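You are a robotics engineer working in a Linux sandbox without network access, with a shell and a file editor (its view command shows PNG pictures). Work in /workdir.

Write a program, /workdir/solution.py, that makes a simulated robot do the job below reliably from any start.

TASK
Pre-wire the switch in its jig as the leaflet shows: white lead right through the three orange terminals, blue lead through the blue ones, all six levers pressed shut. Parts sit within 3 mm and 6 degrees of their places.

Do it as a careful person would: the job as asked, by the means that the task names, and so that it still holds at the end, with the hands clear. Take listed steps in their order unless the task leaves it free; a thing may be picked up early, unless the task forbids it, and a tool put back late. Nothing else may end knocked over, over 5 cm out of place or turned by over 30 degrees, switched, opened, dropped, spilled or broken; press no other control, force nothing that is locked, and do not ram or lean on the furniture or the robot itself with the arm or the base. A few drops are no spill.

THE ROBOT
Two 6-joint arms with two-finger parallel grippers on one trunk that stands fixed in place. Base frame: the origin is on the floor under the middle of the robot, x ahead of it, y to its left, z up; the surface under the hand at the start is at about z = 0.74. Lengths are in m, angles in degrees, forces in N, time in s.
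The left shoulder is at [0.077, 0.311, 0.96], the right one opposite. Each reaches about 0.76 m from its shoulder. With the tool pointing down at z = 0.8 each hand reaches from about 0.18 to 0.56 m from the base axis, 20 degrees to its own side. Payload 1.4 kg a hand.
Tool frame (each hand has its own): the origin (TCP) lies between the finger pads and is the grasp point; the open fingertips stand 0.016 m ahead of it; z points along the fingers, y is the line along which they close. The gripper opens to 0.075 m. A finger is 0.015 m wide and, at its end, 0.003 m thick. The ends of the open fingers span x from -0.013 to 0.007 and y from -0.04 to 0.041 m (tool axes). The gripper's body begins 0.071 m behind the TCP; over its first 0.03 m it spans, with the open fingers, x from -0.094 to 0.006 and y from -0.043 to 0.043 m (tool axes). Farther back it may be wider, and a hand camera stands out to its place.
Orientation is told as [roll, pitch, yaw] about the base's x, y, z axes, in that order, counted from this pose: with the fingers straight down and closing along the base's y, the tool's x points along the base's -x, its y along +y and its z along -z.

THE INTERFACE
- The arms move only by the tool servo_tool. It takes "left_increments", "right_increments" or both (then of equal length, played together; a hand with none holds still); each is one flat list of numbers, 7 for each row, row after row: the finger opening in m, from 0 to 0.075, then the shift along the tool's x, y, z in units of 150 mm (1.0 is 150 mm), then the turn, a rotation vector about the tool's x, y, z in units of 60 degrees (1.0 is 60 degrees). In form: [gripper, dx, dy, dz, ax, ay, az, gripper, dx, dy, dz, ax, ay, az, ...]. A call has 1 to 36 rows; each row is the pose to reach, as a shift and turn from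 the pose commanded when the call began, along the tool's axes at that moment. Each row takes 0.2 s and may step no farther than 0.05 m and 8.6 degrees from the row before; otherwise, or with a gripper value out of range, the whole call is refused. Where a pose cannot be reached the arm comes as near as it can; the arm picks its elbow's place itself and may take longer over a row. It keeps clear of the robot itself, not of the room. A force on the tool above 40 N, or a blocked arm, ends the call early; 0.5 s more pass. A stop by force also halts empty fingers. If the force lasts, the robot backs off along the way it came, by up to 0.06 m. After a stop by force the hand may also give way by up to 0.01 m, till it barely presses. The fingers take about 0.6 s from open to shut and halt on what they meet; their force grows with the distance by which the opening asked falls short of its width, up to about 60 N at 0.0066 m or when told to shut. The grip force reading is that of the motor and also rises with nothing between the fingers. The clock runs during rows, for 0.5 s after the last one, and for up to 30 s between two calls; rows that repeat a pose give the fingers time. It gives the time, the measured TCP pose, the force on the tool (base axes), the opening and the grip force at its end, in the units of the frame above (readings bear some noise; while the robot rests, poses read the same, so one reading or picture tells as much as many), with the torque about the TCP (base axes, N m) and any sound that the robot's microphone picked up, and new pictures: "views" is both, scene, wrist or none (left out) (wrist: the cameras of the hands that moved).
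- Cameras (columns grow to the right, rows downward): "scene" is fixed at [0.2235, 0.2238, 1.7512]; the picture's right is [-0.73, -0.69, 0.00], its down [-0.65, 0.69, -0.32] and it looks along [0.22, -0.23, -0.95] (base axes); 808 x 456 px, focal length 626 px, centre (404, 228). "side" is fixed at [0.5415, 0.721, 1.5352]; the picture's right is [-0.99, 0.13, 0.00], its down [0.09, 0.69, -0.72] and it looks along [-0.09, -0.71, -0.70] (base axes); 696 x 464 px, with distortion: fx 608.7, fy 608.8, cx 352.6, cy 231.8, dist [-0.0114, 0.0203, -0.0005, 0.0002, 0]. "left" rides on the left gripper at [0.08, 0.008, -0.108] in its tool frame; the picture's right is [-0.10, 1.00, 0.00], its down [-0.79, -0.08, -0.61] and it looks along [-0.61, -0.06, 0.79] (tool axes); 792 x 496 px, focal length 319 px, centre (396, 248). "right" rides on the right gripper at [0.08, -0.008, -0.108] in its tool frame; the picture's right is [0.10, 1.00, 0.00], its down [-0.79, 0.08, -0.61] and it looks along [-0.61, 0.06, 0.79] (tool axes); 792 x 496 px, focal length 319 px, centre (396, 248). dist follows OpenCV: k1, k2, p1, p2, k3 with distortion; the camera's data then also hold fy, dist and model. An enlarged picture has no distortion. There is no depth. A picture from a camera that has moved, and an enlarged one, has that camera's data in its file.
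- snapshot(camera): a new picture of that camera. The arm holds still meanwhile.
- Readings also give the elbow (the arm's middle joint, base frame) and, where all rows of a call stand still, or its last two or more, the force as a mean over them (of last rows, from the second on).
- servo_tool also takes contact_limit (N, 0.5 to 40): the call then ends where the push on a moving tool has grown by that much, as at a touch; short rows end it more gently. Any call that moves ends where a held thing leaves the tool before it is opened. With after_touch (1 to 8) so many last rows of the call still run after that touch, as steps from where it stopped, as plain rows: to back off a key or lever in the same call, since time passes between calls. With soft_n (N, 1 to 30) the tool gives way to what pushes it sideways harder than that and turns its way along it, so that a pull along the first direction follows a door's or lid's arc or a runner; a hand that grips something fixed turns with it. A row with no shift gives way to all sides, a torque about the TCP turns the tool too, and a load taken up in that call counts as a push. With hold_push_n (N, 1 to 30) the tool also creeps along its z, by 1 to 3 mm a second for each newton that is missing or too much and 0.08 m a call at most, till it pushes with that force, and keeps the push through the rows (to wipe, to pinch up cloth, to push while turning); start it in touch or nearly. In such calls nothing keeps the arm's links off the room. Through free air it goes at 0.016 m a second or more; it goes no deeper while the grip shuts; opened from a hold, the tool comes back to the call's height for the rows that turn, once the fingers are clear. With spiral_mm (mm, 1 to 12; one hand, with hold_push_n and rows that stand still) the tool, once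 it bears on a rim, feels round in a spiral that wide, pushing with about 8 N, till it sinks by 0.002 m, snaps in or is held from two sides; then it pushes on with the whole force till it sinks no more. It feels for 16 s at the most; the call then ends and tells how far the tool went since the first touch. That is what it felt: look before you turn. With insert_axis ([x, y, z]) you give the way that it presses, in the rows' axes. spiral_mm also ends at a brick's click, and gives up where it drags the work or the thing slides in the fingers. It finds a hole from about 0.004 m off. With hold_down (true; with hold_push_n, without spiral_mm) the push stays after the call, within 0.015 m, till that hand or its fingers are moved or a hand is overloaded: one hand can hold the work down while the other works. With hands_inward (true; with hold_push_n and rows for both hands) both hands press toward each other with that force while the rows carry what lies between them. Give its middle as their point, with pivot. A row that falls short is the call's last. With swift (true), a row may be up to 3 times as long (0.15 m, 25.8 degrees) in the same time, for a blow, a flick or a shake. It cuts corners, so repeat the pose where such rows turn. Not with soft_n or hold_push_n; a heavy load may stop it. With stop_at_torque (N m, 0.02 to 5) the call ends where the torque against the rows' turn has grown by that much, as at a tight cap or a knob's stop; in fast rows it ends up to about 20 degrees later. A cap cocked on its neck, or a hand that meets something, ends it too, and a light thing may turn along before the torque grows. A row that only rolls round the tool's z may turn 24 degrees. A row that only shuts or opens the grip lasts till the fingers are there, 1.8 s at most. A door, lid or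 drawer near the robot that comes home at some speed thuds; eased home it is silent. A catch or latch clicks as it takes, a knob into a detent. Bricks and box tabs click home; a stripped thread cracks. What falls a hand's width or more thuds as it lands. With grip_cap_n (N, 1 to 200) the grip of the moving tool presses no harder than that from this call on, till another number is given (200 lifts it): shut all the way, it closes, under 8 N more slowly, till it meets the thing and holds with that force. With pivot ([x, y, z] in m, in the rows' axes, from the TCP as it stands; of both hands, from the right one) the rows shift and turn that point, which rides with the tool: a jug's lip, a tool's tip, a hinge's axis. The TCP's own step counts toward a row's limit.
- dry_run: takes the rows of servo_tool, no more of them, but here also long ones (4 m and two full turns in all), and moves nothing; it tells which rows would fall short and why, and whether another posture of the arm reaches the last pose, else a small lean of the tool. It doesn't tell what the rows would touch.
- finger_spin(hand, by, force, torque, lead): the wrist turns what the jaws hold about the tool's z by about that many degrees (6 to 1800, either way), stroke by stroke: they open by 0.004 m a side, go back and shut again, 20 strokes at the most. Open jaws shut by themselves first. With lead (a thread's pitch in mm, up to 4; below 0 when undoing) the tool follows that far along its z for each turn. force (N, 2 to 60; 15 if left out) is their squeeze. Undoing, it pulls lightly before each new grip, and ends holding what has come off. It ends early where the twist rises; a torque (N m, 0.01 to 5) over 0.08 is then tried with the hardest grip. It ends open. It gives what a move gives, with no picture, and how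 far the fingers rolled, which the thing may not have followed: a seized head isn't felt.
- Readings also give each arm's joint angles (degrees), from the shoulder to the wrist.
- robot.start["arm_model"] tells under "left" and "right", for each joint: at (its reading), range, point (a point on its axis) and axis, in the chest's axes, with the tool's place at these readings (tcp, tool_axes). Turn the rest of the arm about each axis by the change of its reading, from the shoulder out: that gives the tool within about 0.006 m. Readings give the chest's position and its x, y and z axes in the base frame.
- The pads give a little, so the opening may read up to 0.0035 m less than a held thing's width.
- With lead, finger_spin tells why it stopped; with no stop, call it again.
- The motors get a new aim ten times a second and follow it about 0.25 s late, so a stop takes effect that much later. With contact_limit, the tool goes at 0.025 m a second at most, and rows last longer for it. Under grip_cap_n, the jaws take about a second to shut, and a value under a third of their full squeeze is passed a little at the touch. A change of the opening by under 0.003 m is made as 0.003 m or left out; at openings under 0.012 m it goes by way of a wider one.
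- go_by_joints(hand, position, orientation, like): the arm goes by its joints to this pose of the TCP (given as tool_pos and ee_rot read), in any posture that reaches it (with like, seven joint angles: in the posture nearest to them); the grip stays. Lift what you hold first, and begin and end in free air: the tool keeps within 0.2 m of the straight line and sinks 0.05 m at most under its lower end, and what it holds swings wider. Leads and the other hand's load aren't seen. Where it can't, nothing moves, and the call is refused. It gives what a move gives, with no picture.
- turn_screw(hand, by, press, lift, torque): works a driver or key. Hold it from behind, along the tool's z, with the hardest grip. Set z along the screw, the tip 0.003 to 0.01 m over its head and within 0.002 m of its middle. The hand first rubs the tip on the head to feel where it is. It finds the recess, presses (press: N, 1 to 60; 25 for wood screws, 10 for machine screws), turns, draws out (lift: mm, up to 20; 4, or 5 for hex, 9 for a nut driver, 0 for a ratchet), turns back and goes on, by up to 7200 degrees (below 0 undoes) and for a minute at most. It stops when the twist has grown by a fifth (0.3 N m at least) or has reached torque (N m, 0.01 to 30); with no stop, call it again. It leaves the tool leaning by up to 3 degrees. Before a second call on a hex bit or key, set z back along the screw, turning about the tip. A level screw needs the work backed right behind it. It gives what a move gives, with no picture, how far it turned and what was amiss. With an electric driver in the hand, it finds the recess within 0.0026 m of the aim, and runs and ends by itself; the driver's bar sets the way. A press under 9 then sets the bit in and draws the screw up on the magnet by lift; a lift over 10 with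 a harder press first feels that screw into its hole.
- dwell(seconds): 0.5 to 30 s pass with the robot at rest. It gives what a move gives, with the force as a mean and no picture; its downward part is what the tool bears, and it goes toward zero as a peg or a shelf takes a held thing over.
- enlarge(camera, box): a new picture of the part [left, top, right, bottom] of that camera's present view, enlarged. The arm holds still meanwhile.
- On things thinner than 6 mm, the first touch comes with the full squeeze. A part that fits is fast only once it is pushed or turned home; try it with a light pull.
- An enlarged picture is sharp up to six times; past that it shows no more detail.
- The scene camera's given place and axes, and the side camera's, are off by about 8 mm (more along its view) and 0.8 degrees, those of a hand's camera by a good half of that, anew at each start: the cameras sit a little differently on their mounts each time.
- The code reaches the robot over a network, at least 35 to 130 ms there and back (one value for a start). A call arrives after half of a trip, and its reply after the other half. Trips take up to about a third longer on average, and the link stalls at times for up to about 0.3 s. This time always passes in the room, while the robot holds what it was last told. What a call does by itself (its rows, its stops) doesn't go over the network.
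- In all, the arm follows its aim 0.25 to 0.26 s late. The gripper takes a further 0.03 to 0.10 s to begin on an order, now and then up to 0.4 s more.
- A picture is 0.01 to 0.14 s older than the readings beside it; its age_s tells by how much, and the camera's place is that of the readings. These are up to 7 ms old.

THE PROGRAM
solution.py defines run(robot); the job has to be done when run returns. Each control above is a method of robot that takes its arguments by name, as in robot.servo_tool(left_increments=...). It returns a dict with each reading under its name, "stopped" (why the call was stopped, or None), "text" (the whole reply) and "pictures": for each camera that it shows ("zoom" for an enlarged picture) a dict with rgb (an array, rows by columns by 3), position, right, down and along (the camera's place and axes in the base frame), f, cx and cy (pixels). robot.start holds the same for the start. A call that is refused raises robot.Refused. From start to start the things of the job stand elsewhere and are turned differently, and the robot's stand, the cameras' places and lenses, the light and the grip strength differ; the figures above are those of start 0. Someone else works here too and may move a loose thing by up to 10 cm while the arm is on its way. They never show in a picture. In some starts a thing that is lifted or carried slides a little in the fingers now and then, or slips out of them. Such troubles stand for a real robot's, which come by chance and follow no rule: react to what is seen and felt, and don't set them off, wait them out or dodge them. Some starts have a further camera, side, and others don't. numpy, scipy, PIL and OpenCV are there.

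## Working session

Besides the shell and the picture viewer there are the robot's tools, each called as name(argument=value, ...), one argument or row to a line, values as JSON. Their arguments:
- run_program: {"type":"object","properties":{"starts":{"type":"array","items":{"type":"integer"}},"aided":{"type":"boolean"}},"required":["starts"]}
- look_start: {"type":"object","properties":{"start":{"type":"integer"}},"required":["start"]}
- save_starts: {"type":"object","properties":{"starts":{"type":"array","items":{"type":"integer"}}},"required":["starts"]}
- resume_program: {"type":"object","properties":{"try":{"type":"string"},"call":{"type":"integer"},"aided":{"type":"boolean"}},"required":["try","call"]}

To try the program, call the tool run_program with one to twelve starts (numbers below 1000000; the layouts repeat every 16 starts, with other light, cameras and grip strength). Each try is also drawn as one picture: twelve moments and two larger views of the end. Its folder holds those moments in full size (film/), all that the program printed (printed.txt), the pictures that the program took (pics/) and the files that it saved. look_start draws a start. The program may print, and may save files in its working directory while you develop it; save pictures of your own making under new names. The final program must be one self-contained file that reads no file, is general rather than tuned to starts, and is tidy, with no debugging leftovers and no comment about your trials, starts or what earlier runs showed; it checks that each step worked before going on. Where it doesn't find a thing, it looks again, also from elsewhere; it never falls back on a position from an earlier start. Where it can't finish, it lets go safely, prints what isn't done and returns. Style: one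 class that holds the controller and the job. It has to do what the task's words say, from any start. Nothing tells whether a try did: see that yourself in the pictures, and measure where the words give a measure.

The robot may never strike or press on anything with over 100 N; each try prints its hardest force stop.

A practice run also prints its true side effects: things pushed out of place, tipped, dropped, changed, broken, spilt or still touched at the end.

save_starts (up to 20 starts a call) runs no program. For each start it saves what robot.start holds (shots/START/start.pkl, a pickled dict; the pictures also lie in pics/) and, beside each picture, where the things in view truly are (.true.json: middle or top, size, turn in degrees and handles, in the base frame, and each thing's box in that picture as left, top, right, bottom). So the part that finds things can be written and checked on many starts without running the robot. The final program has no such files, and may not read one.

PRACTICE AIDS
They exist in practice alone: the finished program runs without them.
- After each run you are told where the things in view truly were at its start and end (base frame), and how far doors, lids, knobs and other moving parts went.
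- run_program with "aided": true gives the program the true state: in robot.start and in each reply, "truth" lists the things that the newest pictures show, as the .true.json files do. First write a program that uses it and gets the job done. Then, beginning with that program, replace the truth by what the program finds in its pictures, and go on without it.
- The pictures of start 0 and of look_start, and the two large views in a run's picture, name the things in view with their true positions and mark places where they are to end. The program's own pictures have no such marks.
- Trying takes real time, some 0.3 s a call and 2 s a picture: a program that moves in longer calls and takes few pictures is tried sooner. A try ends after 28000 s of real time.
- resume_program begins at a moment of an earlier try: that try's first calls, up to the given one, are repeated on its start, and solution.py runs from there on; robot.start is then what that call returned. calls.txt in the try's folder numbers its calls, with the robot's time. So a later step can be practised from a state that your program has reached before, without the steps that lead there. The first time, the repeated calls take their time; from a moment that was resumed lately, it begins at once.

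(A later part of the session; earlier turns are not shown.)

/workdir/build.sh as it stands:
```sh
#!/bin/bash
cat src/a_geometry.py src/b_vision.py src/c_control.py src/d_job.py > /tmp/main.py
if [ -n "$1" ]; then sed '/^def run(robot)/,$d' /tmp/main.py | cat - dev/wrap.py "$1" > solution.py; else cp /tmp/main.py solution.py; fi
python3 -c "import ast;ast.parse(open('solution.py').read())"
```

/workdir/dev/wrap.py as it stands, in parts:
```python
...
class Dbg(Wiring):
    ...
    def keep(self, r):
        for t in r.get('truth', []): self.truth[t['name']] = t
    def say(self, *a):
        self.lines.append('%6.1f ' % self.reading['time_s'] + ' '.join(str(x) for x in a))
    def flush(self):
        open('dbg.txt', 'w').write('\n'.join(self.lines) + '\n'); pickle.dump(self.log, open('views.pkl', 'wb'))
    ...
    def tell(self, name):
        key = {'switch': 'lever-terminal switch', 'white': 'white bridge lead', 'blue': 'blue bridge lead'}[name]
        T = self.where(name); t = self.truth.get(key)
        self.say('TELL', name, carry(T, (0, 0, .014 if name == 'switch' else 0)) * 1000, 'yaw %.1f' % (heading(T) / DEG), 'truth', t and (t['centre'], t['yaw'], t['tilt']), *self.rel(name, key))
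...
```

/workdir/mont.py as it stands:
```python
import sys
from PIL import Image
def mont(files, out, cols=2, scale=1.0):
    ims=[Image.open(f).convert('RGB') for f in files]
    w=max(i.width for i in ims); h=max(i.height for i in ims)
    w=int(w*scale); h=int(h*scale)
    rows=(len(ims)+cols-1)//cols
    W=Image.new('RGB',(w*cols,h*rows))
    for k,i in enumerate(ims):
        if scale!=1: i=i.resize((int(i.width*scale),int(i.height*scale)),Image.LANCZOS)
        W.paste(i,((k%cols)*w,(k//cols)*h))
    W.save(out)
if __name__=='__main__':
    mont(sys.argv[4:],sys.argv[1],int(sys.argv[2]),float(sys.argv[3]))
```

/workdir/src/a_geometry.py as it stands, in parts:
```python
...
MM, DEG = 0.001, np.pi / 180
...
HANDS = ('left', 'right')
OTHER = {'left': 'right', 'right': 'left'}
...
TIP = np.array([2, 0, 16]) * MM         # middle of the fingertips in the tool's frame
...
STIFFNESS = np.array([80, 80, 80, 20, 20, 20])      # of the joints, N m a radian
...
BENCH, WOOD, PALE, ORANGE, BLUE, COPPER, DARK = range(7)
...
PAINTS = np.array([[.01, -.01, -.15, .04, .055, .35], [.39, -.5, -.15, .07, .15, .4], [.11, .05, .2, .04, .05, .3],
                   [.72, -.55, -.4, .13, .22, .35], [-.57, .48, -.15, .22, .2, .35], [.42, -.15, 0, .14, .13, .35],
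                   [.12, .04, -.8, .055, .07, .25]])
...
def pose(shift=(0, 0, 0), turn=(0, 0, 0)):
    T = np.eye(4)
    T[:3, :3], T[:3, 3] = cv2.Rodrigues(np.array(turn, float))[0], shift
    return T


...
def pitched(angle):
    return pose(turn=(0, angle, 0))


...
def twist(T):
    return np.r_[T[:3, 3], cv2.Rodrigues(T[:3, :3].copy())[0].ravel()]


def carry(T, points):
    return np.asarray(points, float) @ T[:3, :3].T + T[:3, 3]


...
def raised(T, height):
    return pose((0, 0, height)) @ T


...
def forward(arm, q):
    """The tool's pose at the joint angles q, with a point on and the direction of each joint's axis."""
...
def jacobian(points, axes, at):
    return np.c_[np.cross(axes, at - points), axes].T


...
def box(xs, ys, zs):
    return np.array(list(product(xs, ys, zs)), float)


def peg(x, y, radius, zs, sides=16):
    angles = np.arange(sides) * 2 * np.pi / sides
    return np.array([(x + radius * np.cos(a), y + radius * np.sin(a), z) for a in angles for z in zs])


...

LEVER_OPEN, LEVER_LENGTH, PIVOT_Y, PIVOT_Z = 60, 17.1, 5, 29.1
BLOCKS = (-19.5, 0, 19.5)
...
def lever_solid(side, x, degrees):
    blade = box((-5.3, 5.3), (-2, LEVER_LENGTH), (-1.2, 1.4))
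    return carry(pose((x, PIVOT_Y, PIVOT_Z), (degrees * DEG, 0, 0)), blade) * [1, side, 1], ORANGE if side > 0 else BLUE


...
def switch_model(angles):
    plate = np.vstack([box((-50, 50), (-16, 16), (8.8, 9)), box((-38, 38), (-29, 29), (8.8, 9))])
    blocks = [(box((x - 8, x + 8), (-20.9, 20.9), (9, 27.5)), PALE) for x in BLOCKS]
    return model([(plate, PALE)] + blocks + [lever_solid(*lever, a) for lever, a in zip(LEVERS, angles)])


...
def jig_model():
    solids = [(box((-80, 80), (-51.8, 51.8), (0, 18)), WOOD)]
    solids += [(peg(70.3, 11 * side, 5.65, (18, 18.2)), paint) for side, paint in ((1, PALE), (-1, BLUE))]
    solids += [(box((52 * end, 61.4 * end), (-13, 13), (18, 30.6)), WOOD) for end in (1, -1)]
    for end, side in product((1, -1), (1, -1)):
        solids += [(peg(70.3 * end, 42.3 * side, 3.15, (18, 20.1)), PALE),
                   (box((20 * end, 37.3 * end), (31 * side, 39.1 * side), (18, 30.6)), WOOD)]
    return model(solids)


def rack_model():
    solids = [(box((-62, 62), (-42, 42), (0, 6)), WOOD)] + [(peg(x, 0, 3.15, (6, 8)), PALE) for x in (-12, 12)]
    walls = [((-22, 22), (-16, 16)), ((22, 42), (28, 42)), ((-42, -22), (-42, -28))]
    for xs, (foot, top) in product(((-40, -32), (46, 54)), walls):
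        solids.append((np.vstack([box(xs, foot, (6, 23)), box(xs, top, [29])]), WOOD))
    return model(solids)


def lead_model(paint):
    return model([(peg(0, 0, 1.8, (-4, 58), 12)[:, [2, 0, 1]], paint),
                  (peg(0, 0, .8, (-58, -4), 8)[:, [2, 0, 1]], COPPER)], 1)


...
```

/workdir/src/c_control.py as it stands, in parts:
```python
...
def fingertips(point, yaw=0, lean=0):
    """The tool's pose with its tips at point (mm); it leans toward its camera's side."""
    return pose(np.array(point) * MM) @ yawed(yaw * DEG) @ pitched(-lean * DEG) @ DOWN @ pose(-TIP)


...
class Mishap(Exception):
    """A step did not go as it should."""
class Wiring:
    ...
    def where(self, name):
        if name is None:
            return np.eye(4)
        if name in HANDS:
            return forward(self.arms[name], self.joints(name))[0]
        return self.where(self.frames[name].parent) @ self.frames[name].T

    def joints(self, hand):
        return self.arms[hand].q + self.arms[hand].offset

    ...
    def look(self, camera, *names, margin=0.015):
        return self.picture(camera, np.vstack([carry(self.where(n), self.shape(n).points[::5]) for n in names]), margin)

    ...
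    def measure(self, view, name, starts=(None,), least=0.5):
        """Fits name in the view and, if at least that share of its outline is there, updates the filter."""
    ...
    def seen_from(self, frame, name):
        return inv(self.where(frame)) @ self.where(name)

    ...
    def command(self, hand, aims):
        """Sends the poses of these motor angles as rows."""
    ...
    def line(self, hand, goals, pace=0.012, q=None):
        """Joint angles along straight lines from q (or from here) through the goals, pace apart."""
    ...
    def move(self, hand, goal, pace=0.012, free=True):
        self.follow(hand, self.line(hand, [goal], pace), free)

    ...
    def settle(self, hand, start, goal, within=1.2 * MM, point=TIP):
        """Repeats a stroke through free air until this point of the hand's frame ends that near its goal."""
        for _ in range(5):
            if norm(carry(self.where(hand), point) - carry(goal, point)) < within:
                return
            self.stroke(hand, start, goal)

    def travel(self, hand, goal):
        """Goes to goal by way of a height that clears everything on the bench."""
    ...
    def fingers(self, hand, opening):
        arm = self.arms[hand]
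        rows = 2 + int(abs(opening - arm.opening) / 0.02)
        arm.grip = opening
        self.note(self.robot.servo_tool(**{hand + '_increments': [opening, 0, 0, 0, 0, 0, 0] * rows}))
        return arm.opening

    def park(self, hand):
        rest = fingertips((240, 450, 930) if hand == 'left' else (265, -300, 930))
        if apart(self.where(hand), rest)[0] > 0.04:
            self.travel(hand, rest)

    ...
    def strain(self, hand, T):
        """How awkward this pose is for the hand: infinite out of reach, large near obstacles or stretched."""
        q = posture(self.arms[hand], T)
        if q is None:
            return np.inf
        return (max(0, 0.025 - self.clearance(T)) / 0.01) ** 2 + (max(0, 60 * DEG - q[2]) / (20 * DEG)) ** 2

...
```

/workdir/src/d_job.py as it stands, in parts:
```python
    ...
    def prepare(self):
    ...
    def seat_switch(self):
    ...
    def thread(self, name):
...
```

```bash
cd /workdir && python3 - <<'E'
def sub(f,a,b,n=1):
    s=open(f).read(); assert s.count(a)>=1,(f,a); s=s.replace(a,b) if n==0 else s.replace(a,b,n); open(f,'w').write(s)
A,C,D='src/a_geometry.py','src/c_control.py','src/d_job.py'
sub(A,"60, 17.1, 5, 29.1","60, 17.6, 4.9, 29")
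sub(A,"(-2, LEVER_LENGTH), (-1.2, 1.4))","(-2, LEVER_LENGTH), (-1.1, 1.3))")
sub(A,"box((-50, 50), (-16, 16), (8.8, 9)), box((-38, 38), (-29, 29), (8.8, 9))","box((-50, 50), (-16, 16), (4.2, 9.2)), box((-38, 38), (-29, 29), (4.2, 9.2))")
sub(A,"(-20.9, 20.9), (9, 27.5))","(-21, 21), (9.2, 27.5))")
sub(A,"box((-80, 80), (-51.8, 51.8), (0, 18))","box((-79.6, 79.6), (-51.6, 51.6), (0, 18))")
sub(A,"peg(70.3, 11 * side, 5.65, (18, 18.2))","peg(70, 11 * side, 5.6, (18, 18.2))")
sub(A,"box((52 * end, 61.4 * end), (-13, 13), (18, 30.6))","box((52 * end, 61.1 * end), (-13, 13), (18, 30.6))")
sub(A,"peg(70.3 * end, 42.3 * side, 3.15, (18, 20.1))","peg(70 * end, 42.15 * side, 3.1, (18, 20))")
sub(A,"box((20 * end, 37.3 * end), (31 * side, 39.1 * side), (18, 30.6))","box((20 * end, 37 * end), (32.7 * side, 39 * side), (18, 30.6))")
sub(A,"box((-62, 62), (-42, 42), (0, 6)), WOOD)] + [(peg(x, 0, 3.15, (6, 8))","box((-61.6, 61.6), (-41.5, 41.5), (0, 6)), WOOD)] + [(peg(x, 0, 2.8, (6, 8.2))")
sub(A,"peg(0, 0, 1.8, (-4, 58), 12)","peg(0, 0, 1.6, (-4, 58), 12)")
sub(A,"peg(0, 0, .8, (-58, -4), 8)","peg(0, 0, .95, (-58, -4), 8)")
sub(A,"[.42, -.15, 0, .14, .13, .35]","[.46, -.2, -.03, .17, .12, .35]")
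E
cat > dev/x8.py <<'E'
def run(robot):
    w = Dbg(robot); w.verbose = True; rec = []
    try:
        w.prepare(); w.seat_switch(); w.tell('switch'); w.say('in jig', twist(w.frames['switch'].T) * U)
        w.thread('white')
        hand = 'right'; arm = w.arms[hand]; w.park('left')
        w.move(hand, raised(w.where(hand), .03)); w.fingers(hand, 0)
        for x in BLOCKS[::-1]:
            def at(y, z): return w.where('switch') @ fingertips((x, y, z), 90, 15)
            if x == BLOCKS[-1]: w.travel(hand, at(14, 90))
            w.move(hand, at(14, 70))
            view = w.look(hand, 'jig'); w.measure(view, 'jig'); w.measure(view, 'switch')
            w.settle(hand, at(8, 72), at(14, 49), 1.2 * MM)
            view = w.look(hand, 'jig'); w.measure(view, 'jig'); w.measure(view, 'switch')
            w.say('AT', carry(w.seen_from('switch', hand), TIP) * 1000)
            for F, y, z in ((1, 14.5, 42), (2.5, 15, 41), (4, 15, 40), (6, 16, 38), (9, 17, 36), (12, 18, 33), (16, 18, 32)):
                q = w.line(hand, [at(y, z)])[-1]; T, P, A = forward(arm, q); J = jacobian(P, A, carry(T, TIP))
                aim = q - arm.offset + arm.lag[:, 0] + J[:3].T @ [0, 0, -F] / STIFFNESS
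                w.command(hand, [aim] * 3)
                r = w.reading; T, P, A = forward(arm, w.joints(hand)); tau = jacobian(P, A, T[:3, 3]).T @ np.r_[r[hand + '_contact_force'], r[hand + '_wrist_torque']]
                t = robot.snapshot(camera='scene'); w.keep(t)
                w.say('F', F, 'tip', carry(w.seen_from('switch', hand), TIP) * 1000, 'read', r[hand + '_contact_force'], 'dq', (aim - arm.q) / DEG, 'tau', tau, [k['now'] for n, k in w.truth.items() if 'orange' in n], w.truth['lever-terminal switch']['centre'], w.truth['lever-terminal switch']['tilt'])
                if carry(w.seen_from('switch', hand), TIP)[2] < .032 and F > 8: break
            w.move(hand, w.where(hand), free=False); w.move(hand, at(16, 70), free=False)
            w.levers[1, x] = 0
        view = w.look(hand, 'jig'); w.measure(view, 'jig'); w.measure(view, 'switch')
    finally: w.flush()
E
./build.sh dev/x8.py
```

```text
(no output)
```

run_program(
  starts=[0],
  aided=true,
)

```text
start 0: the program crashed; ended at 151 s after 92 calls; force stops 0; side effects: none; picture: runs/021_start0/film.png
truly, at the start (base frame, m): lever-terminal switch middle [0.519, 0.211, 0.754], turned 152.0 degrees; white bridge lead middle [0.452, -0.14, 0.765], turned -90.0 degrees; blue bridge lead middle [0.408, -0.14, 0.765], turned -90.0 degrees; grey bell push module middle [0.42, 0.44, 0.757], turned -90.0 degrees; white socket module middle [0.42, 0.385, 0.757], turned -90.0 degrees; cream switch module middle [0.42, 0.33, 0.757], turned -90.0 degrees; red pigtail middle [0.511, 0.434, 0.788], turned -90.0 degrees; brown pigtail middle [0.511, 0.402, 0.788], turned -90.0 degrees; white pigtail middle [0.512, 0.368, 0.788], turned -90.0 degrees; blue pigtail middle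 [0.547, 0.434, 0.788], turned -90.0 degrees; green pigtail middle [0.547, 0.4, 0.788], turned -90.0 degrees; black pigtail middle [0.548, 0.368, 0.788], turned -90.0 degrees; yellow pigtail middle [0.548, 0.336, 0.788], turned -90.0 degrees; first blue terminal lever middle [0.506, 0.229, 0.776], turned to 60.0 degrees (shut 0.0, open 60.0); first orange terminal lever middle [0.498, 0.212, 0.776], turned to 60.0 degrees (shut 0.0, open 60.0); white face plate middle [0.44, 0.755, 0.757], turned -90.0 degrees
truly, at the end (base frame, m): lever-terminal switch middle [0.475, 0.051, 0.772], turned -90.0 degrees; white bridge lead middle [0.485, 0.02, 0.78], turned -90.0 degrees; blue bridge lead middle [0.408, -0.14, 0.765], turned -90.0 degrees; first orange terminal lever middle [0.484, 0.031, 0.794], turned to 60.0 degrees (shut 0.0, open 60.0); first blue terminal lever middle [0.465, 0.031, 0.794], turned to 60.0 degrees (shut 0.0, open 60.0); second orange terminal lever middle [0.484, 0.051, 0.794], turned to 60.0 degrees (shut 0.0, open 60.0); second blue terminal lever middle [0.465, 0.051, 0.794], turned to 60.0 degrees (shut 0.0, open 60.0); third orange terminal lever middle [0.484, 0.07, 0.794], turned to 60.0 degrees (shut 0.0, open 60.0); third blue terminal lever middle [0.465, 0.07, 0.794], turned to 60.0 degrees (shut 0.0, open 60.0); grey bell push module middle [0.42, 0.44, 0.757], turned -90.0 degrees; white socket module middle [0.42, 0.385, 0.757], turned -90.0 degrees; cream switch module middle [0.42, 0.33, 0.757], turned -90.0 degrees; red pigtail middle [0.511, 0.434, 0.788], turned -90.0 degrees; triple switch leaflet middle [0.769, 0.116, 0.873], turned -85.0 degrees; brown pigtail middle [0.511, 0.402, 0.788], turned -90.0 degrees; white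 pigtail middle [0.512, 0.368, 0.788], turned -90.0 degrees
truly, parts that move: first blue terminal lever turns from 0 (shut) to 60 (open) degrees: 60 at the start, 60 to 60 on the way, 60 at the end; first orange terminal lever turns from 0 (shut) to 60 (open) degrees: 60 at the start, 60 to 60 on the way, 60 at the end; second orange terminal lever turns from 0 (shut) to 60 (open) degrees: 60 at the start, 60 to 60 on the way, 60 at the end; third orange terminal lever turns from 0 (shut) to 60 (open) degrees: 60 at the start, 60 to 60 on the way, 60 at the end; second blue terminal lever turns from 0 (shut) to 60 (open) degrees: 60 at the start, 60 to 60 on the way, 60 at the end; third blue terminal lever turns from 0 (shut) to 60 (open) degrees: 60 at the start, 60 to 60 on the way, 60 at the end
Traceback (most recent call last):
  File "solution.py", line 1014, in run
    if x == BLOCKS[-1]: w.travel(hand, at(14, 90))
                        ~~~~~~~~^^^^^^^^^^^^^^^^^^
  File "solution.py", line 654, in travel
    raise Mishap(f'the {hand} hand cannot reach where it has to go')
<run_path>.Mishap: the right hand cannot reach where it has to go
```

```bash
cd /workdir && cat >> src/d_job.py <<'E'

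    def presser(self, side):
        """The hand that best presses this side's levers, and its pose with the fingertips at the switch's origin."""
        options = []
        for hand, lean, roll in product(HANDS, (0, 8, 16, 24), (0, 12, 24, 36)):
            tool = pitched(roll * DEG * (1 if hand == 'right' else -1)) @ fingertips((0, 0, 0), 90, lean)
            poses = [self.where('switch') @ pose(np.array([x, 15 * side, 75]) * MM) @ tool for x in BLOCKS[::2]]
            options.append(((lean / 12) ** 2 + (roll / 24) ** 2 + max(self.strain(hand, T) for T in poses), hand, tool))
        cost, hand, tool = min(options, key=lambda option: option[0])
        if cost == np.inf:
            raise Mishap('the levers are out of reach')
        return hand, tool
E
cat > dev/x8.py <<'E'
def run(robot):
    w = Dbg(robot); w.verbose = True; rec = []
    try:
        w.prepare(); w.seat_switch(); w.tell('switch'); w.say('in jig', twist(w.frames['switch'].T) * U)
        w.thread('white')
        hand, tool = w.presser(1); arm = w.arms[hand]; w.say('presser', hand, tool[:3, 2]); w.park(OTHER[hand]); w.fingers(hand, 0)
        for k, x in enumerate(BLOCKS[::-1] if hand == 'right' else BLOCKS):
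            def at(y, z): return w.where('switch') @ pose(np.array([x, y, z]) * MM) @ tool
            if k == 0: w.travel(hand, at(14, 75))
            w.move(hand, at(14, 70))
            view = w.look(hand, 'jig'); w.measure(view, 'jig'); w.measure(view, 'switch')
            w.settle(hand, at(8, 72), at(14, 49), 1.2 * MM)
            view = w.look(hand, 'jig'); w.measure(view, 'jig'); w.measure(view, 'switch')
            w.say('AT', carry(w.seen_from('switch', hand), TIP) * 1000)
            for F, y, z in ((1, 14.5, 42), (2.5, 15, 41), (4, 15, 40), (6, 16, 38), (9, 17, 36), (12, 18, 33), (16, 18, 32)):
                q = w.line(hand, [at(y, z)])[-1]; T, P, A = forward(arm, q); J = jacobian(P, A, carry(T, TIP))
                aim = q - arm.offset + arm.lag[:, 0] + J[:3].T @ [0, 0, -F] / STIFFNESS
                w.command(hand, [aim] * 3)
                r = w.reading; T, P, A = forward(arm, w.joints(hand)); tau = jacobian(P, A, T[:3, 3]).T @ np.r_[r[hand + '_contact_force'], r[hand + '_wrist_torque']]
                w.look(hand, 'switch')
                w.say('F', F, 'tip', carry(w.seen_from('switch', hand), TIP) * 1000, 'read', r[hand + '_contact_force'], 'dq', (aim - arm.q) / DEG, 'tau', tau, [k['now'] for n, k in w.truth.items() if 'orange' in n], w.truth['lever-terminal switch']['centre'], w.truth['lever-terminal switch']['tilt'])
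                if carry(w.seen_from('switch', hand), TIP)[2] < .032 and F > 8: break
            w.move(hand, w.where(hand), free=False); w.move(hand, at(16, 70), free=False)
            w.levers[1, x] = 0
        view = w.look(hand, 'jig'); w.measure(view, 'jig'); w.measure(view, 'switch')
    finally: w.flush()
E
./build.sh dev/x8.py
```

```text
(no output)
```

run_program(
  starts=[0,3],
  aided=true,
)

```text
start 0: the program ran to its end; ended at 248 s after 165 calls; force stops 0; side effects: none; picture: runs/022_start0/film.png
truly, at the start (base frame, m): lever-terminal switch middle [0.519, 0.211, 0.754], turned 152.0 degrees; white bridge lead middle [0.452, -0.14, 0.765], turned -90.0 degrees; blue bridge lead middle [0.408, -0.14, 0.765], turned -90.0 degrees; grey bell push module middle [0.42, 0.44, 0.757], turned -90.0 degrees; white socket module middle [0.42, 0.385, 0.757], turned -90.0 degrees; cream switch module middle [0.42, 0.33, 0.757], turned -90.0 degrees; red pigtail middle [0.511, 0.434, 0.788], turned -90.0 degrees; brown pigtail middle [0.511, 0.402, 0.788], turned -90.0 degrees; white pigtail middle [0.512, 0.368, 0.788], turned -90.0 degrees; blue pigtail middle [0.547, 0.434, 0.788], turned -90.0 degrees; green pigtail middle [0.547, 0.4, 0.788], turned -90.0 degrees; black pigtail middle [0.548, 0.368, 0.788], turned -90.0 degrees; yellow pigtail middle [0.548, 0.336, 0.788], turned -90.0 degrees; first blue terminal lever middle [0.506, 0.229, 0.776], turned to 60.0 degrees (shut 0.0, open 60.0); first orange terminal lever middle [0.498, 0.212, 0.776], turned to 60.0 degrees (shut 0.0, open 60.0); white face plate middle [0.44, 0.755, 0.757], turned -90.0 degrees
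truly, at the end (base frame, m): lever-terminal switch middle [0.474, 0.05, 0.772], turned -90.0 degrees; white bridge lead middle [0.487, -0.038, 0.761], turned -91.0 degrees; blue bridge lead middle [0.408, -0.14, 0.765], turned -90.0 degrees; first orange terminal lever middle [0.484, 0.031, 0.794], turned to 59.5 degrees (shut 0.0, open 60.0); first blue terminal lever middle [0.465, 0.031, 0.794], turned to 60.0 degrees (shut 0.0, open 60.0); second blue terminal lever middle [0.465, 0.05, 0.794], turned to 60.0 degrees (shut 0.0, open 60.0); second orange terminal lever middle [0.488, 0.05, 0.787], turned to -0.0 degrees (shut 0.0, open 60.0); third orange terminal lever middle [0.484, 0.07, 0.794], turned to 59.9 degrees (shut 0.0, open 60.0); third blue terminal lever middle [0.465, 0.07, 0.794], turned to 60.0 degrees (shut 0.0, open 60.0); triple switch leaflet middle [0.769, 0.116, 0.873], turned -85.0 degrees; yellow pigtail middle [0.548, 0.336, 0.788], turned -90.0 degrees; cream switch module middle [0.42, 0.33, 0.757], turned -90.0 degrees; white pigtail middle [0.512, 0.368, 0.788], turned -90.0 degrees; black pigtail middle [0.548, 0.368, 0.788], turned -90.0 degrees; white socket module middle [0.42, 0.385, 0.757], turned -90.0 degrees; brown pigtail middle [0.511, 0.402, 0.788], turned -90.0 degrees
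truly, parts that move: first blue terminal lever turns from 0 (shut) to 60 (open) degrees: 60 at the start, 60 to 60 on the way, 60 at the end; first orange terminal lever turns from 0 (shut) to 60 (open) degrees: 60 at the start, 56.7 to 60 on the way, 59.5 at the end; second orange terminal lever turns from 0 (shut) to 60 (open) degrees: 60 at the start, -0 to 60 on the way, -0 at the end; third orange terminal lever turns from 0 (shut) to 60 (open) degrees: 60 at the start, 57.4 to 60 on the way, 59.9 at the end; second blue terminal lever turns from 0 (shut) to 60 (open) degrees: 60 at the start, 60 to 60 on the way, 60 at the end; third blue terminal lever turns from 0 (shut) to 60 (open) degrees: 60 at the start, 60 to 60 on the way, 60 at the end

start 3: the program crashed; ended at 205 s after 127 calls; force stops 1, the hardest at 54 N; side effects: lever switch orange1 is still touched; picture: runs/022_start3/film.png
truly, at the start (base frame, m): lever-terminal switch middle [0.497, 0.184, 0.754], turned -147.0 degrees; white bridge lead middle [0.502, -0.19, 0.765], turned -90.0 degrees; blue bridge lead middle [0.458, -0.19, 0.765], turned -90.0 degrees; first blue terminal lever middle [0.475, 0.182, 0.776], turned to 60.0 degrees (shut 0.0, open 60.0); first orange terminal lever middle [0.486, 0.166, 0.776], turned to 60.0 degrees (shut 0.0, open 60.0); second blue terminal lever middle [0.492, 0.192, 0.776], turned to 60.0 degrees (shut 0.0, open 60.0); second orange terminal lever middle [0.502, 0.177, 0.776], turned to 60.0 degrees (shut 0.0, open 60.0); third blue terminal lever middle [0.508, 0.203, 0.776], turned to 60.0 degrees (shut 0.0, open 60.0); third orange terminal lever middle [0.518, 0.187, 0.776], turned to 60.0 degrees (shut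 0.0, open 60.0); cream switch module middle [0.47, 0.28, 0.757], turned -90.0 degrees; white socket module middle [0.47, 0.335, 0.757], turned -90.0 degrees
truly, at the end (base frame, m): lever-terminal switch middle [0.525, 0.0, 0.772], turned -90.0 degrees; white bridge lead middle [0.535, -0.03, 0.78], turned -91.0 degrees; blue bridge lead middle [0.458, -0.19, 0.765], turned -90.0 degrees; first orange terminal lever middle [0.538, -0.019, 0.787], turned to 0.0 degrees (shut 0.0, open 60.0); second orange terminal lever middle [0.534, 0.0, 0.794], turned to 60.0 degrees (shut 0.0, open 60.0); first blue terminal lever middle [0.515, -0.019, 0.794], turned to 60.0 degrees (shut 0.0, open 60.0); second blue terminal lever middle [0.515, 0.0, 0.794], turned to 60.0 degrees (shut 0.0, open 60.0); third orange terminal lever middle [0.534, 0.02, 0.794], turned to 60.0 degrees (shut 0.0, open 60.0); third blue terminal lever middle [0.515, 0.02, 0.794], turned to 60.0 degrees (shut 0.0, open 60.0); triple switch leaflet middle [0.805, -0.13, 0.873], turned -77.0 degrees; grey bell push module middle [0.47, 0.39, 0.757], turned -90.0 degrees; white socket module middle [0.47, 0.335, 0.757], turned -90.0 degrees; yellow pigtail middle [0.598, 0.286, 0.788], turned -90.0 degrees; cream switch module middle [0.47, 0.28, 0.757], turned -90.0 degrees; white pigtail middle [0.562, 0.318, 0.788], turned -90.0 degrees; black pigtail middle [0.598, 0.318, 0.788], turned -90.0 degrees
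truly, parts that move: first blue terminal lever turns from 0 (shut) to 60 (open) degrees: 60 at the start, 60 to 60 on the way, 60 at the end; first orange terminal lever turns from 0 (shut) to 60 (open) degrees: 60 at the start, 0 to 60 on the way, 0 at the end; second blue terminal lever turns from 0 (shut) to 60 (open) degrees: 60 at the start, 60 to 60 on the way, 60 at the end; second orange terminal lever turns from 0 (shut) to 60 (open) degrees: 60 at the start, 60 to 60 on the way, 60 at the end; third blue terminal lever turns from 0 (shut) to 60 (open) degrees: 60 at the start, 60 to 60 on the way, 60 at the end; third orange terminal lever turns from 0 (shut) to 60 (open) degrees: 60 at the start, 60 to 60 on the way, 60 at the end
Traceback (most recent call last):
  File "solution.py", line 1034, in run
    w.command(hand, [aim] * 3)
    ~~~~~~~~~^^^^^^^^^^^^^^^^^
  File "solution.py", line 597, in command
    raise Mishap(reply['stopped'] or f'the {hand} hand fell short of its path')
<run_path>.Mishap: stopped in row 3 (right hand): the force on the tool passed its limit at 54 N (the readings are from after the stop); the commanded pose is now the measured one
```

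```bash
cd /workdir && for s in 0 3; do echo == $s; grep " F \|TIP\|TELL white\|REPLY\|AT \|presser\|in jig\|FAIL" runs/022_start$s/dbg.txt | grep -v follow | sed 's/TELL white.*in switch/   /' | cut -c1-230; done
```

```text
== 0
  73.1 in jig [ 0.62  0.29 18.78  0.21 -0.04 -0.08]
 106.9 TIP [-28.78   4.17   6.51]
 106.9    : est [114.18  14.71  28.88] true [115.  15.  29.]
 111.4 TIP [-5.71  1.8  -0.18]
 111.4    : est [91.11 12.44 22.5 ] true [91. 13. 22.]
 116.3 TIP [-7.03 -1.37 -0.72]
 116.3    : est [92.43  9.87 21.98] true [92. 10. 22.]
 121.1 TIP [-4.29  0.7   0.4 ]
 121.1    : est [89.69 11.33 22.95] true [90. 11. 23.]
 123.7 TIP [ 2.41  1.25 -0.87]
 123.7    : est [82.97 11.71 23.09] true [83. 12. 23.]
 126.7 TIP [ 2.99  0.89 -0.49]
 126.7    : est [82.25 10.32 26.09] true [82. 10. 26.]
 132.4 v33 left camera white FAIL share 0.03 n 7 inn [-0.06 -0.12  0.1   0.   -0.   -0.01] sig [ 6.05 11.94  8.95  0.25  1.28  1.45] chi 0.0
 132.4 TIP [ 3.01  0.9  -0.53]
 132.4    : est [82.23 10.34 26.05] true [89. 11.  3.]
 132.4 presser left [ 0.21  0.14 -0.97]
 165.1 AT [-18.67  14.31  47.18]
 166.7 F 1 tip [-18.98  15.16  47.11] read [1.4, -1.0, -0.5] dq [-0.15  0.38  0.86 -0.84 -0.31 -0.42] tau [ 0.11  0.02 -0.34 -0.38 -0.06  0.06] [60.0, 60.0, 60.0] [0.476, 0.051, 0.772] 0
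 168.1 F 2.5 tip [-19.18  15.37  46.42] read [-1.2, -0.2, 0.5] dq [-0.16  1.08  0.86 -0.64 -0.14 -0.26] tau [ 0.33 -0.05  0.21  0.28 -0.11  0.04] [60.0, 60.0, 60.0] [0.476, 0.051, 0.772] 0
 169.6 F 4 tip [-19.52  15.45  45.79] read [-0.7, 0.5, 3.0] dq [-0.13  1.5   1.42 -0.89 -0.02 -0.38] tau [-0.05 -1.31 -0.52  0.17 -0.1  -0.  ] [60.0, 60.0, 60.0] [0.476, 0.051, 0.772] 0
 171.0 F 6 tip [-19.83  15.55  45.29] read [-0.7, 0.6, 6.0] dq [-0.14  2.58  1.4  -0.81  0.22 -0.44] tau [-0.11 -2.75 -1.3   0.14 -0.19  0.03] [60.0, 60.0, 59.7] [0.476, 0.051, 0.772] 0
 172.4 F 9 tip [-19.8   15.6   44.38] read [-2.7, 1.4, 9.9] dq [-0.1   3.93  1.58 -0.65  0.81 -0.51] tau [-0.02 -4.29 -1.66  0.62 -0.4   0.05] [60.0, 60.0, 59.0] [0.476, 0.051, 0.772] 0
 173.8 F 12 tip [-19.85  15.58  43.89] read [-3.2, 2.8, 14.1] dq [ 0.02  5.12  2.37 -1.15  1.62 -0.62] tau [-0.52 -6.17 -2.47  0.8  -0.39  0.01] [60.0, 60.0, 57.9] [0.476, 0.051, 0.772] 0
 175.2 F 16 tip [-19.35  14.53  43.26] read [0.1, 1.2, 17.7] dq [-0.06  6.62  2.96 -1.07  2.15 -0.72] tau [-0.59 -8.41 -4.44 -0.1  -0.53  0.13] [60.0, 60.0, 57.4] [0.476, 0.051, 0.772] 0
 200.7 AT [-1.33 14.94 49.55]
 202.3 F 1 tip [ 0.06 16.41 47.24] read [1.1, 0.2, 0.2] dq [ 0.04  0.34  1.07 -0.93 -0.03  0.31] tau [-0.38 -0.27 -0.36 -0.27  0.11  0.01] [60.0, 60.0, 59.5] [0.476, 0.051, 0.772] 0
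 203.7 F 2.5 tip [-0.16 16.22 45.96] read [1.0, -0.3, 1.2] dq [ 0.01  1.21  0.62 -0.39  0.1   0.25] tau [-0.13 -0.72 -0.6  -0.25 -0.03  0.04] [60.0, 59.7, 59.6] [0.476, 0.051, 0.772] 0
 205.2 F 4 tip [-0.16 16.44 45.29] read [1.3, -0.3, 6.6] dq [ 0.01  1.83  0.81 -0.24  0.24  0.21] tau [-0.17 -3.42 -2.11 -0.41 -0.2   0.04] [60.0, 57.4, 59.7] [0.476, 0.051, 0.772] 0
 206.6 F 6 tip [-0.28 16.64 44.88] read [-1.2, 0.0, 6.4] dq [-0.04  2.83  0.99 -0.3   0.39  0.11] tau [ 0.3  -2.96 -1.37  0.17 -0.34  0.05] [60.0, 57.3, 59.7] [0.476, 0.051, 0.772] 0
 208.0 REPLY ['heard: click']
 208.0 F 9 tip [-1.76 17.48 30.64] read [0.4, -0.2, 5.9] dq [ 0.12  2.64  1.15  0.96  0.79 -0.04] tau [-0.01 -2.97 -1.68 -0.2  -0.24  0.05] [60.0, -0.0, 59.8] [0.474, 0.05, 0.772] 0
 233.6 AT [19.17 12.81 48.17]
 235.2 F 1 tip [18.66 13.94 46.24] read [0.7, -0.8, 0.6] dq [-0.13  0.4   0.87 -0.8  -0.4  -0.05] tau [ 0.16 -0.44 -0.43 -0.24 -0.1   0.05] [60.0, -0.0, 59.8] [0.474, 0.05, 0.772] 0
 236.6 F 2.5 tip [18.66 14.03 45.64] read [0.6, -0.5, 1.8] dq [-0.15  1.09  0.94 -0.67 -0.22 -0.11] tau [ 0.06 -0.99 -0.67 -0.19 -0.11  0.04] [60.0, -0.0, 59.8] [0.474, 0.05, 0.772] 0
 238.0 F 4 tip [18.73 13.72 45.13] read [2.0, 0.8, 4.5] dq [-0.2   1.64  1.33 -0.77 -0.12 -0.1 ] tau [-0.88 -2.41 -1.55 -0.38  0.13 -0.01] [59.7, -0.0, 59.9] [0.474, 0.05, 0.772] 0
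 239.4 F 6 tip [18.32 13.92 44.53] read [0.0, 0.2, 6.1] dq [-0.2   2.8   1.17 -0.57  0.11 -0.25] tau [-0.07 -3.03 -1.6  -0.08 -0.2   0.02] [59.5, -0.0, 59.9] [0.474, 0.05, 0.772] 0
 240.8 F 9 tip [18.26 13.83 43.98] read [-2.6, 1.6, 9.0] dq [-0.1   4.15  1.5  -0.56  0.88 -0.38] tau [-0.02 -4.01 -1.54  0.6  -0.35  0.01] [58.9, -0.0, 59.9] [0.474, 0.05, 0.772] 0
 242.2 F 12 tip [17.95 13.8  43.45] read [-0.8, 0.7, 13.5] dq [-0.1   5.62  1.87 -0.7   1.29 -0.47] tau [-0.12 -6.5  -3.24  0.1  -0.5   0.11] [58.2, -0.0, 59.9] [0.474, 0.05, 0.772] 0
 243.6 F 16 tip [18.76 13.41 42.44] read [-1.6, 2.8, 18.4] dq [ 0.05  6.58  3.44 -1.12  2.51 -0.61] tau [-0.8  -8.7  -4.08  0.43 -0.48  0.03] [56.7, -0.0, 59.9] [0.474, 0.05, 0.772] 0
== 3
 109.0 in jig [ 0.27  0.12 18.38 -0.11  0.28  0.11]
 126.9 v24 right camera white FAIL share 0.63 n 12 inn [ 1.21  0.15  1.07  0.   -0.05 -0.05] sig [4.94 0.7  4.98 0.19 1.84 0.48] chi 0.3
 135.5 TIP [-29.02  -0.29   4.33]
 135.5    : est [114.42  10.24  26.18] true [115.  11.  26.]
 139.9 TIP [-6.96 -1.62 -2.6 ]
 139.9    : est [92.36  9.13 20.09] true [93. 10. 20.]
 144.7 TIP [-5.23 -0.39 -1.  ]
 144.7    : est [90.63 10.57 21.36] true [91. 11. 21.]
 147.2 TIP [11.01  0.02 -0.04]
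 147.2    : est [74.39 10.94 22.27] true [74.2  10.71 22.  ]
 149.7 TIP [29.84  0.59  0.05]
 149.7    : est [55.56 11.84 22.57] true [56. 12. 23.]
 152.2 TIP [45.55  0.61  1.33]
 152.2    : est [39.84 11.83 23.54] true [40. 11. 23.]
 154.3 TIP [54.79  0.78  0.47]
 154.3    : est [30.61 11.79 23.12] true [31. 11. 23.]
 156.6 TIP [54.91  0.97  0.44]
 156.6    : est [30.47 11.24 24.02] true [31. 10. 24.]
 162.0 TIP [54.42  1.67  1.18]
 162.0    : est [30.94 10.68 22.75] true [31. 10. 22.]
 162.0 presser right [-0.39  0.28 -0.88]
 195.2 AT [19.95 13.86 47.04]
 196.7 F 1 tip [20.27 13.33 45.05] read [1.1, 0.4, 0.3] dq [ 0.    0.55  0.45 -0.78 -0.15  0.21] tau [-0.06 -0.29 -0.4  -0.24 -0.03  0.  ] [60.0, 60.0, 60.0] [0.526, 0.001, 0.772] 0
 198.1 F 2.5 tip [20.1  13.53 43.97] read [1.0, -1.6, 5.6] dq [ 0.06  1.28  0.34 -0.05  0.39  0.14] tau [-1.08 -2.92 -1.75 -0.38  0.01  0.06] [59.1, 60.0, 60.0] [0.526, 0.001, 0.772] 0
 199.4 F 4 tip [19.83 13.38 43.58] read [-0.8, -1.6, 5.6] dq [0.13 1.8  0.85 0.06 0.94 0.04] tau [-0.54 -2.72 -1.3  -0.05 -0.18  0.03] [58.5, 60.0, 60.0] [0.526, 0.001, 0.772] 0
 200.7 F 6 tip [20.16 13.26 42.58] read [-0.3, -1.4, 7.0] dq [ 0.09  2.93  0.88  0.47  1.18 -0.1 ] tau [-0.59 -3.52 -1.88 -0.25 -0.23  0.06] [58.5, 60.0, 60.0] [0.526, 0.001, 0.772] 0
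 202.1 F 9 tip [20.59 13.12 41.48] read [-2.1, -1.3, 8.8] dq [ 0.08  4.35  1.26  0.93  1.66 -0.28] tau [-0.04 -4.2  -1.92  0.03 -0.5   0.08] [58.4, 60.0, 60.0] [0.526, 0.001, 0.772] 0
 203.4 F 12 tip [19.91 12.89 40.15] read [-3.9, -2.4, 13.4] dq [ 0.23  5.65  1.83  1.37  2.99 -0.52] tau [-0.07 -6.31 -2.71  0.19 -0.82  0.12] [56.7, 60.0, 60.0] [0.526, 0.001, 0.772] 0
 204.8 REPLY ['heard: click', 'stopped in row 3 (right hand): the force on the tool passed its limit at 54 N (the readings are from after the stop); the commanded pose is now the measured one']
```

```bash
cd /workdir && awk '$1>140 && $1<166' runs/022_start0/dbg.txt | cut -c1-175 | grep -v "camera"; ls runs/022_start0/v*.jpg | tail -1; python3 mont.py /tmp/m.png 2 1 runs/022_start0/v034.jpg runs/022_start0/v042.jpg runs/022_start0/v048.jpg runs/022_start0/v049.jpg
```

```text
 143.3   follow left 12 to [488.13  75.02 849.11] err [1.61 4.06 0.95] dq [-0.23 -0.54  0.67 -0.44  0.73 -0.44] F [-1.6, 0.8, -0.1] w -2.0 
 144.8   follow left 1 to [488.16  75.01 844.11] err [2.48 1.15 1.56] dq [-0.19 -0.22  0.06 -0.38  0.08 -0.24] F [-2.2, 0.6, -0.7] w -2.0 
 146.6   follow left 1 to [475.96  71.57 840.82] err [ 0.26 -1.1  -1.07] dq [ 0.07  0.21 -0.13 -0.16 -0.17 -0.24] F [-0.5, -0.3, -0.5] w -2.0 
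 148.8   follow left 5 to [488.84  74.47 822.94] err [ 7.47 -1.33  8.59] dq [-0.08 -0.49 -1.01 -0.26  0.3  -0.14] F [-0.8, -0.7, -0.1] w -2.0 
 150.5   follow left 2 to [475.96  71.57 840.82] err [ 0.68 -0.69 -0.13] dq [ 0.02  0.09 -0.12 -0.14 -0.12 -0.2 ] F [0.6, 0.0, -0.2] w -2.0 
 153.0   follow left 5 to [488.84  74.47 822.94] err [1.61 1.31 0.85] dq [-0.12 -0.34  0.42 -0.53  0.24 -0.22] F [1.0, -0.1, -0.3] w -2.0 
 154.6   follow left 2 to [475.96  71.57 840.82] err [-0.21 -0.08  2.88] dq [-0.01 -0.47  0.24 -0.03 -0.2  -0.43] F [-0.2, -0.2, -0.1] w -2.0 
 156.9   follow left 5 to [488.84  74.47 822.94] err [ 1.3  -0.13  0.74] dq [ 0.01  0.18 -0.54  0.26  0.21  0.13] F [0.5, -0.2, 0.3] w -2.0 
 158.7   follow left 2 to [475.96  71.57 840.82] err [ 1.09 -1.43  3.27] dq [ 0.08 -0.37 -0.03 -0.19 -0.15 -0.35] F [-0.2, 0.3, -0.2] w -2.0 
 161.0   follow left 5 to [488.84  74.47 822.94] err [-2.84  1.45 -2.54] dq [ 0.05 -0.03  0.59  0.05  0.19 -0.12] F [-0.8, 0.2, -0.5] w -2.0 
 162.8   follow left 3 to [475.96  71.57 840.82] err [-0.01  0.65  0.01] dq [-0.09 -0.01  0.02  0.04 -0.12 -0.21] F [0.6, 0.1, -0.7] w -2.0 
 165.1   follow left 5 to [488.84  74.47 822.94] err [ 0.68  0.08 -1.45] dq [ 0.05  0.16 -0.01 -0.21  0.31  0.16] F [0.1, -0.2, 0.0] w -2.0 
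 165.1 AT [-18.67  14.31  47.18]
runs/022_start0/v059.jpg
```

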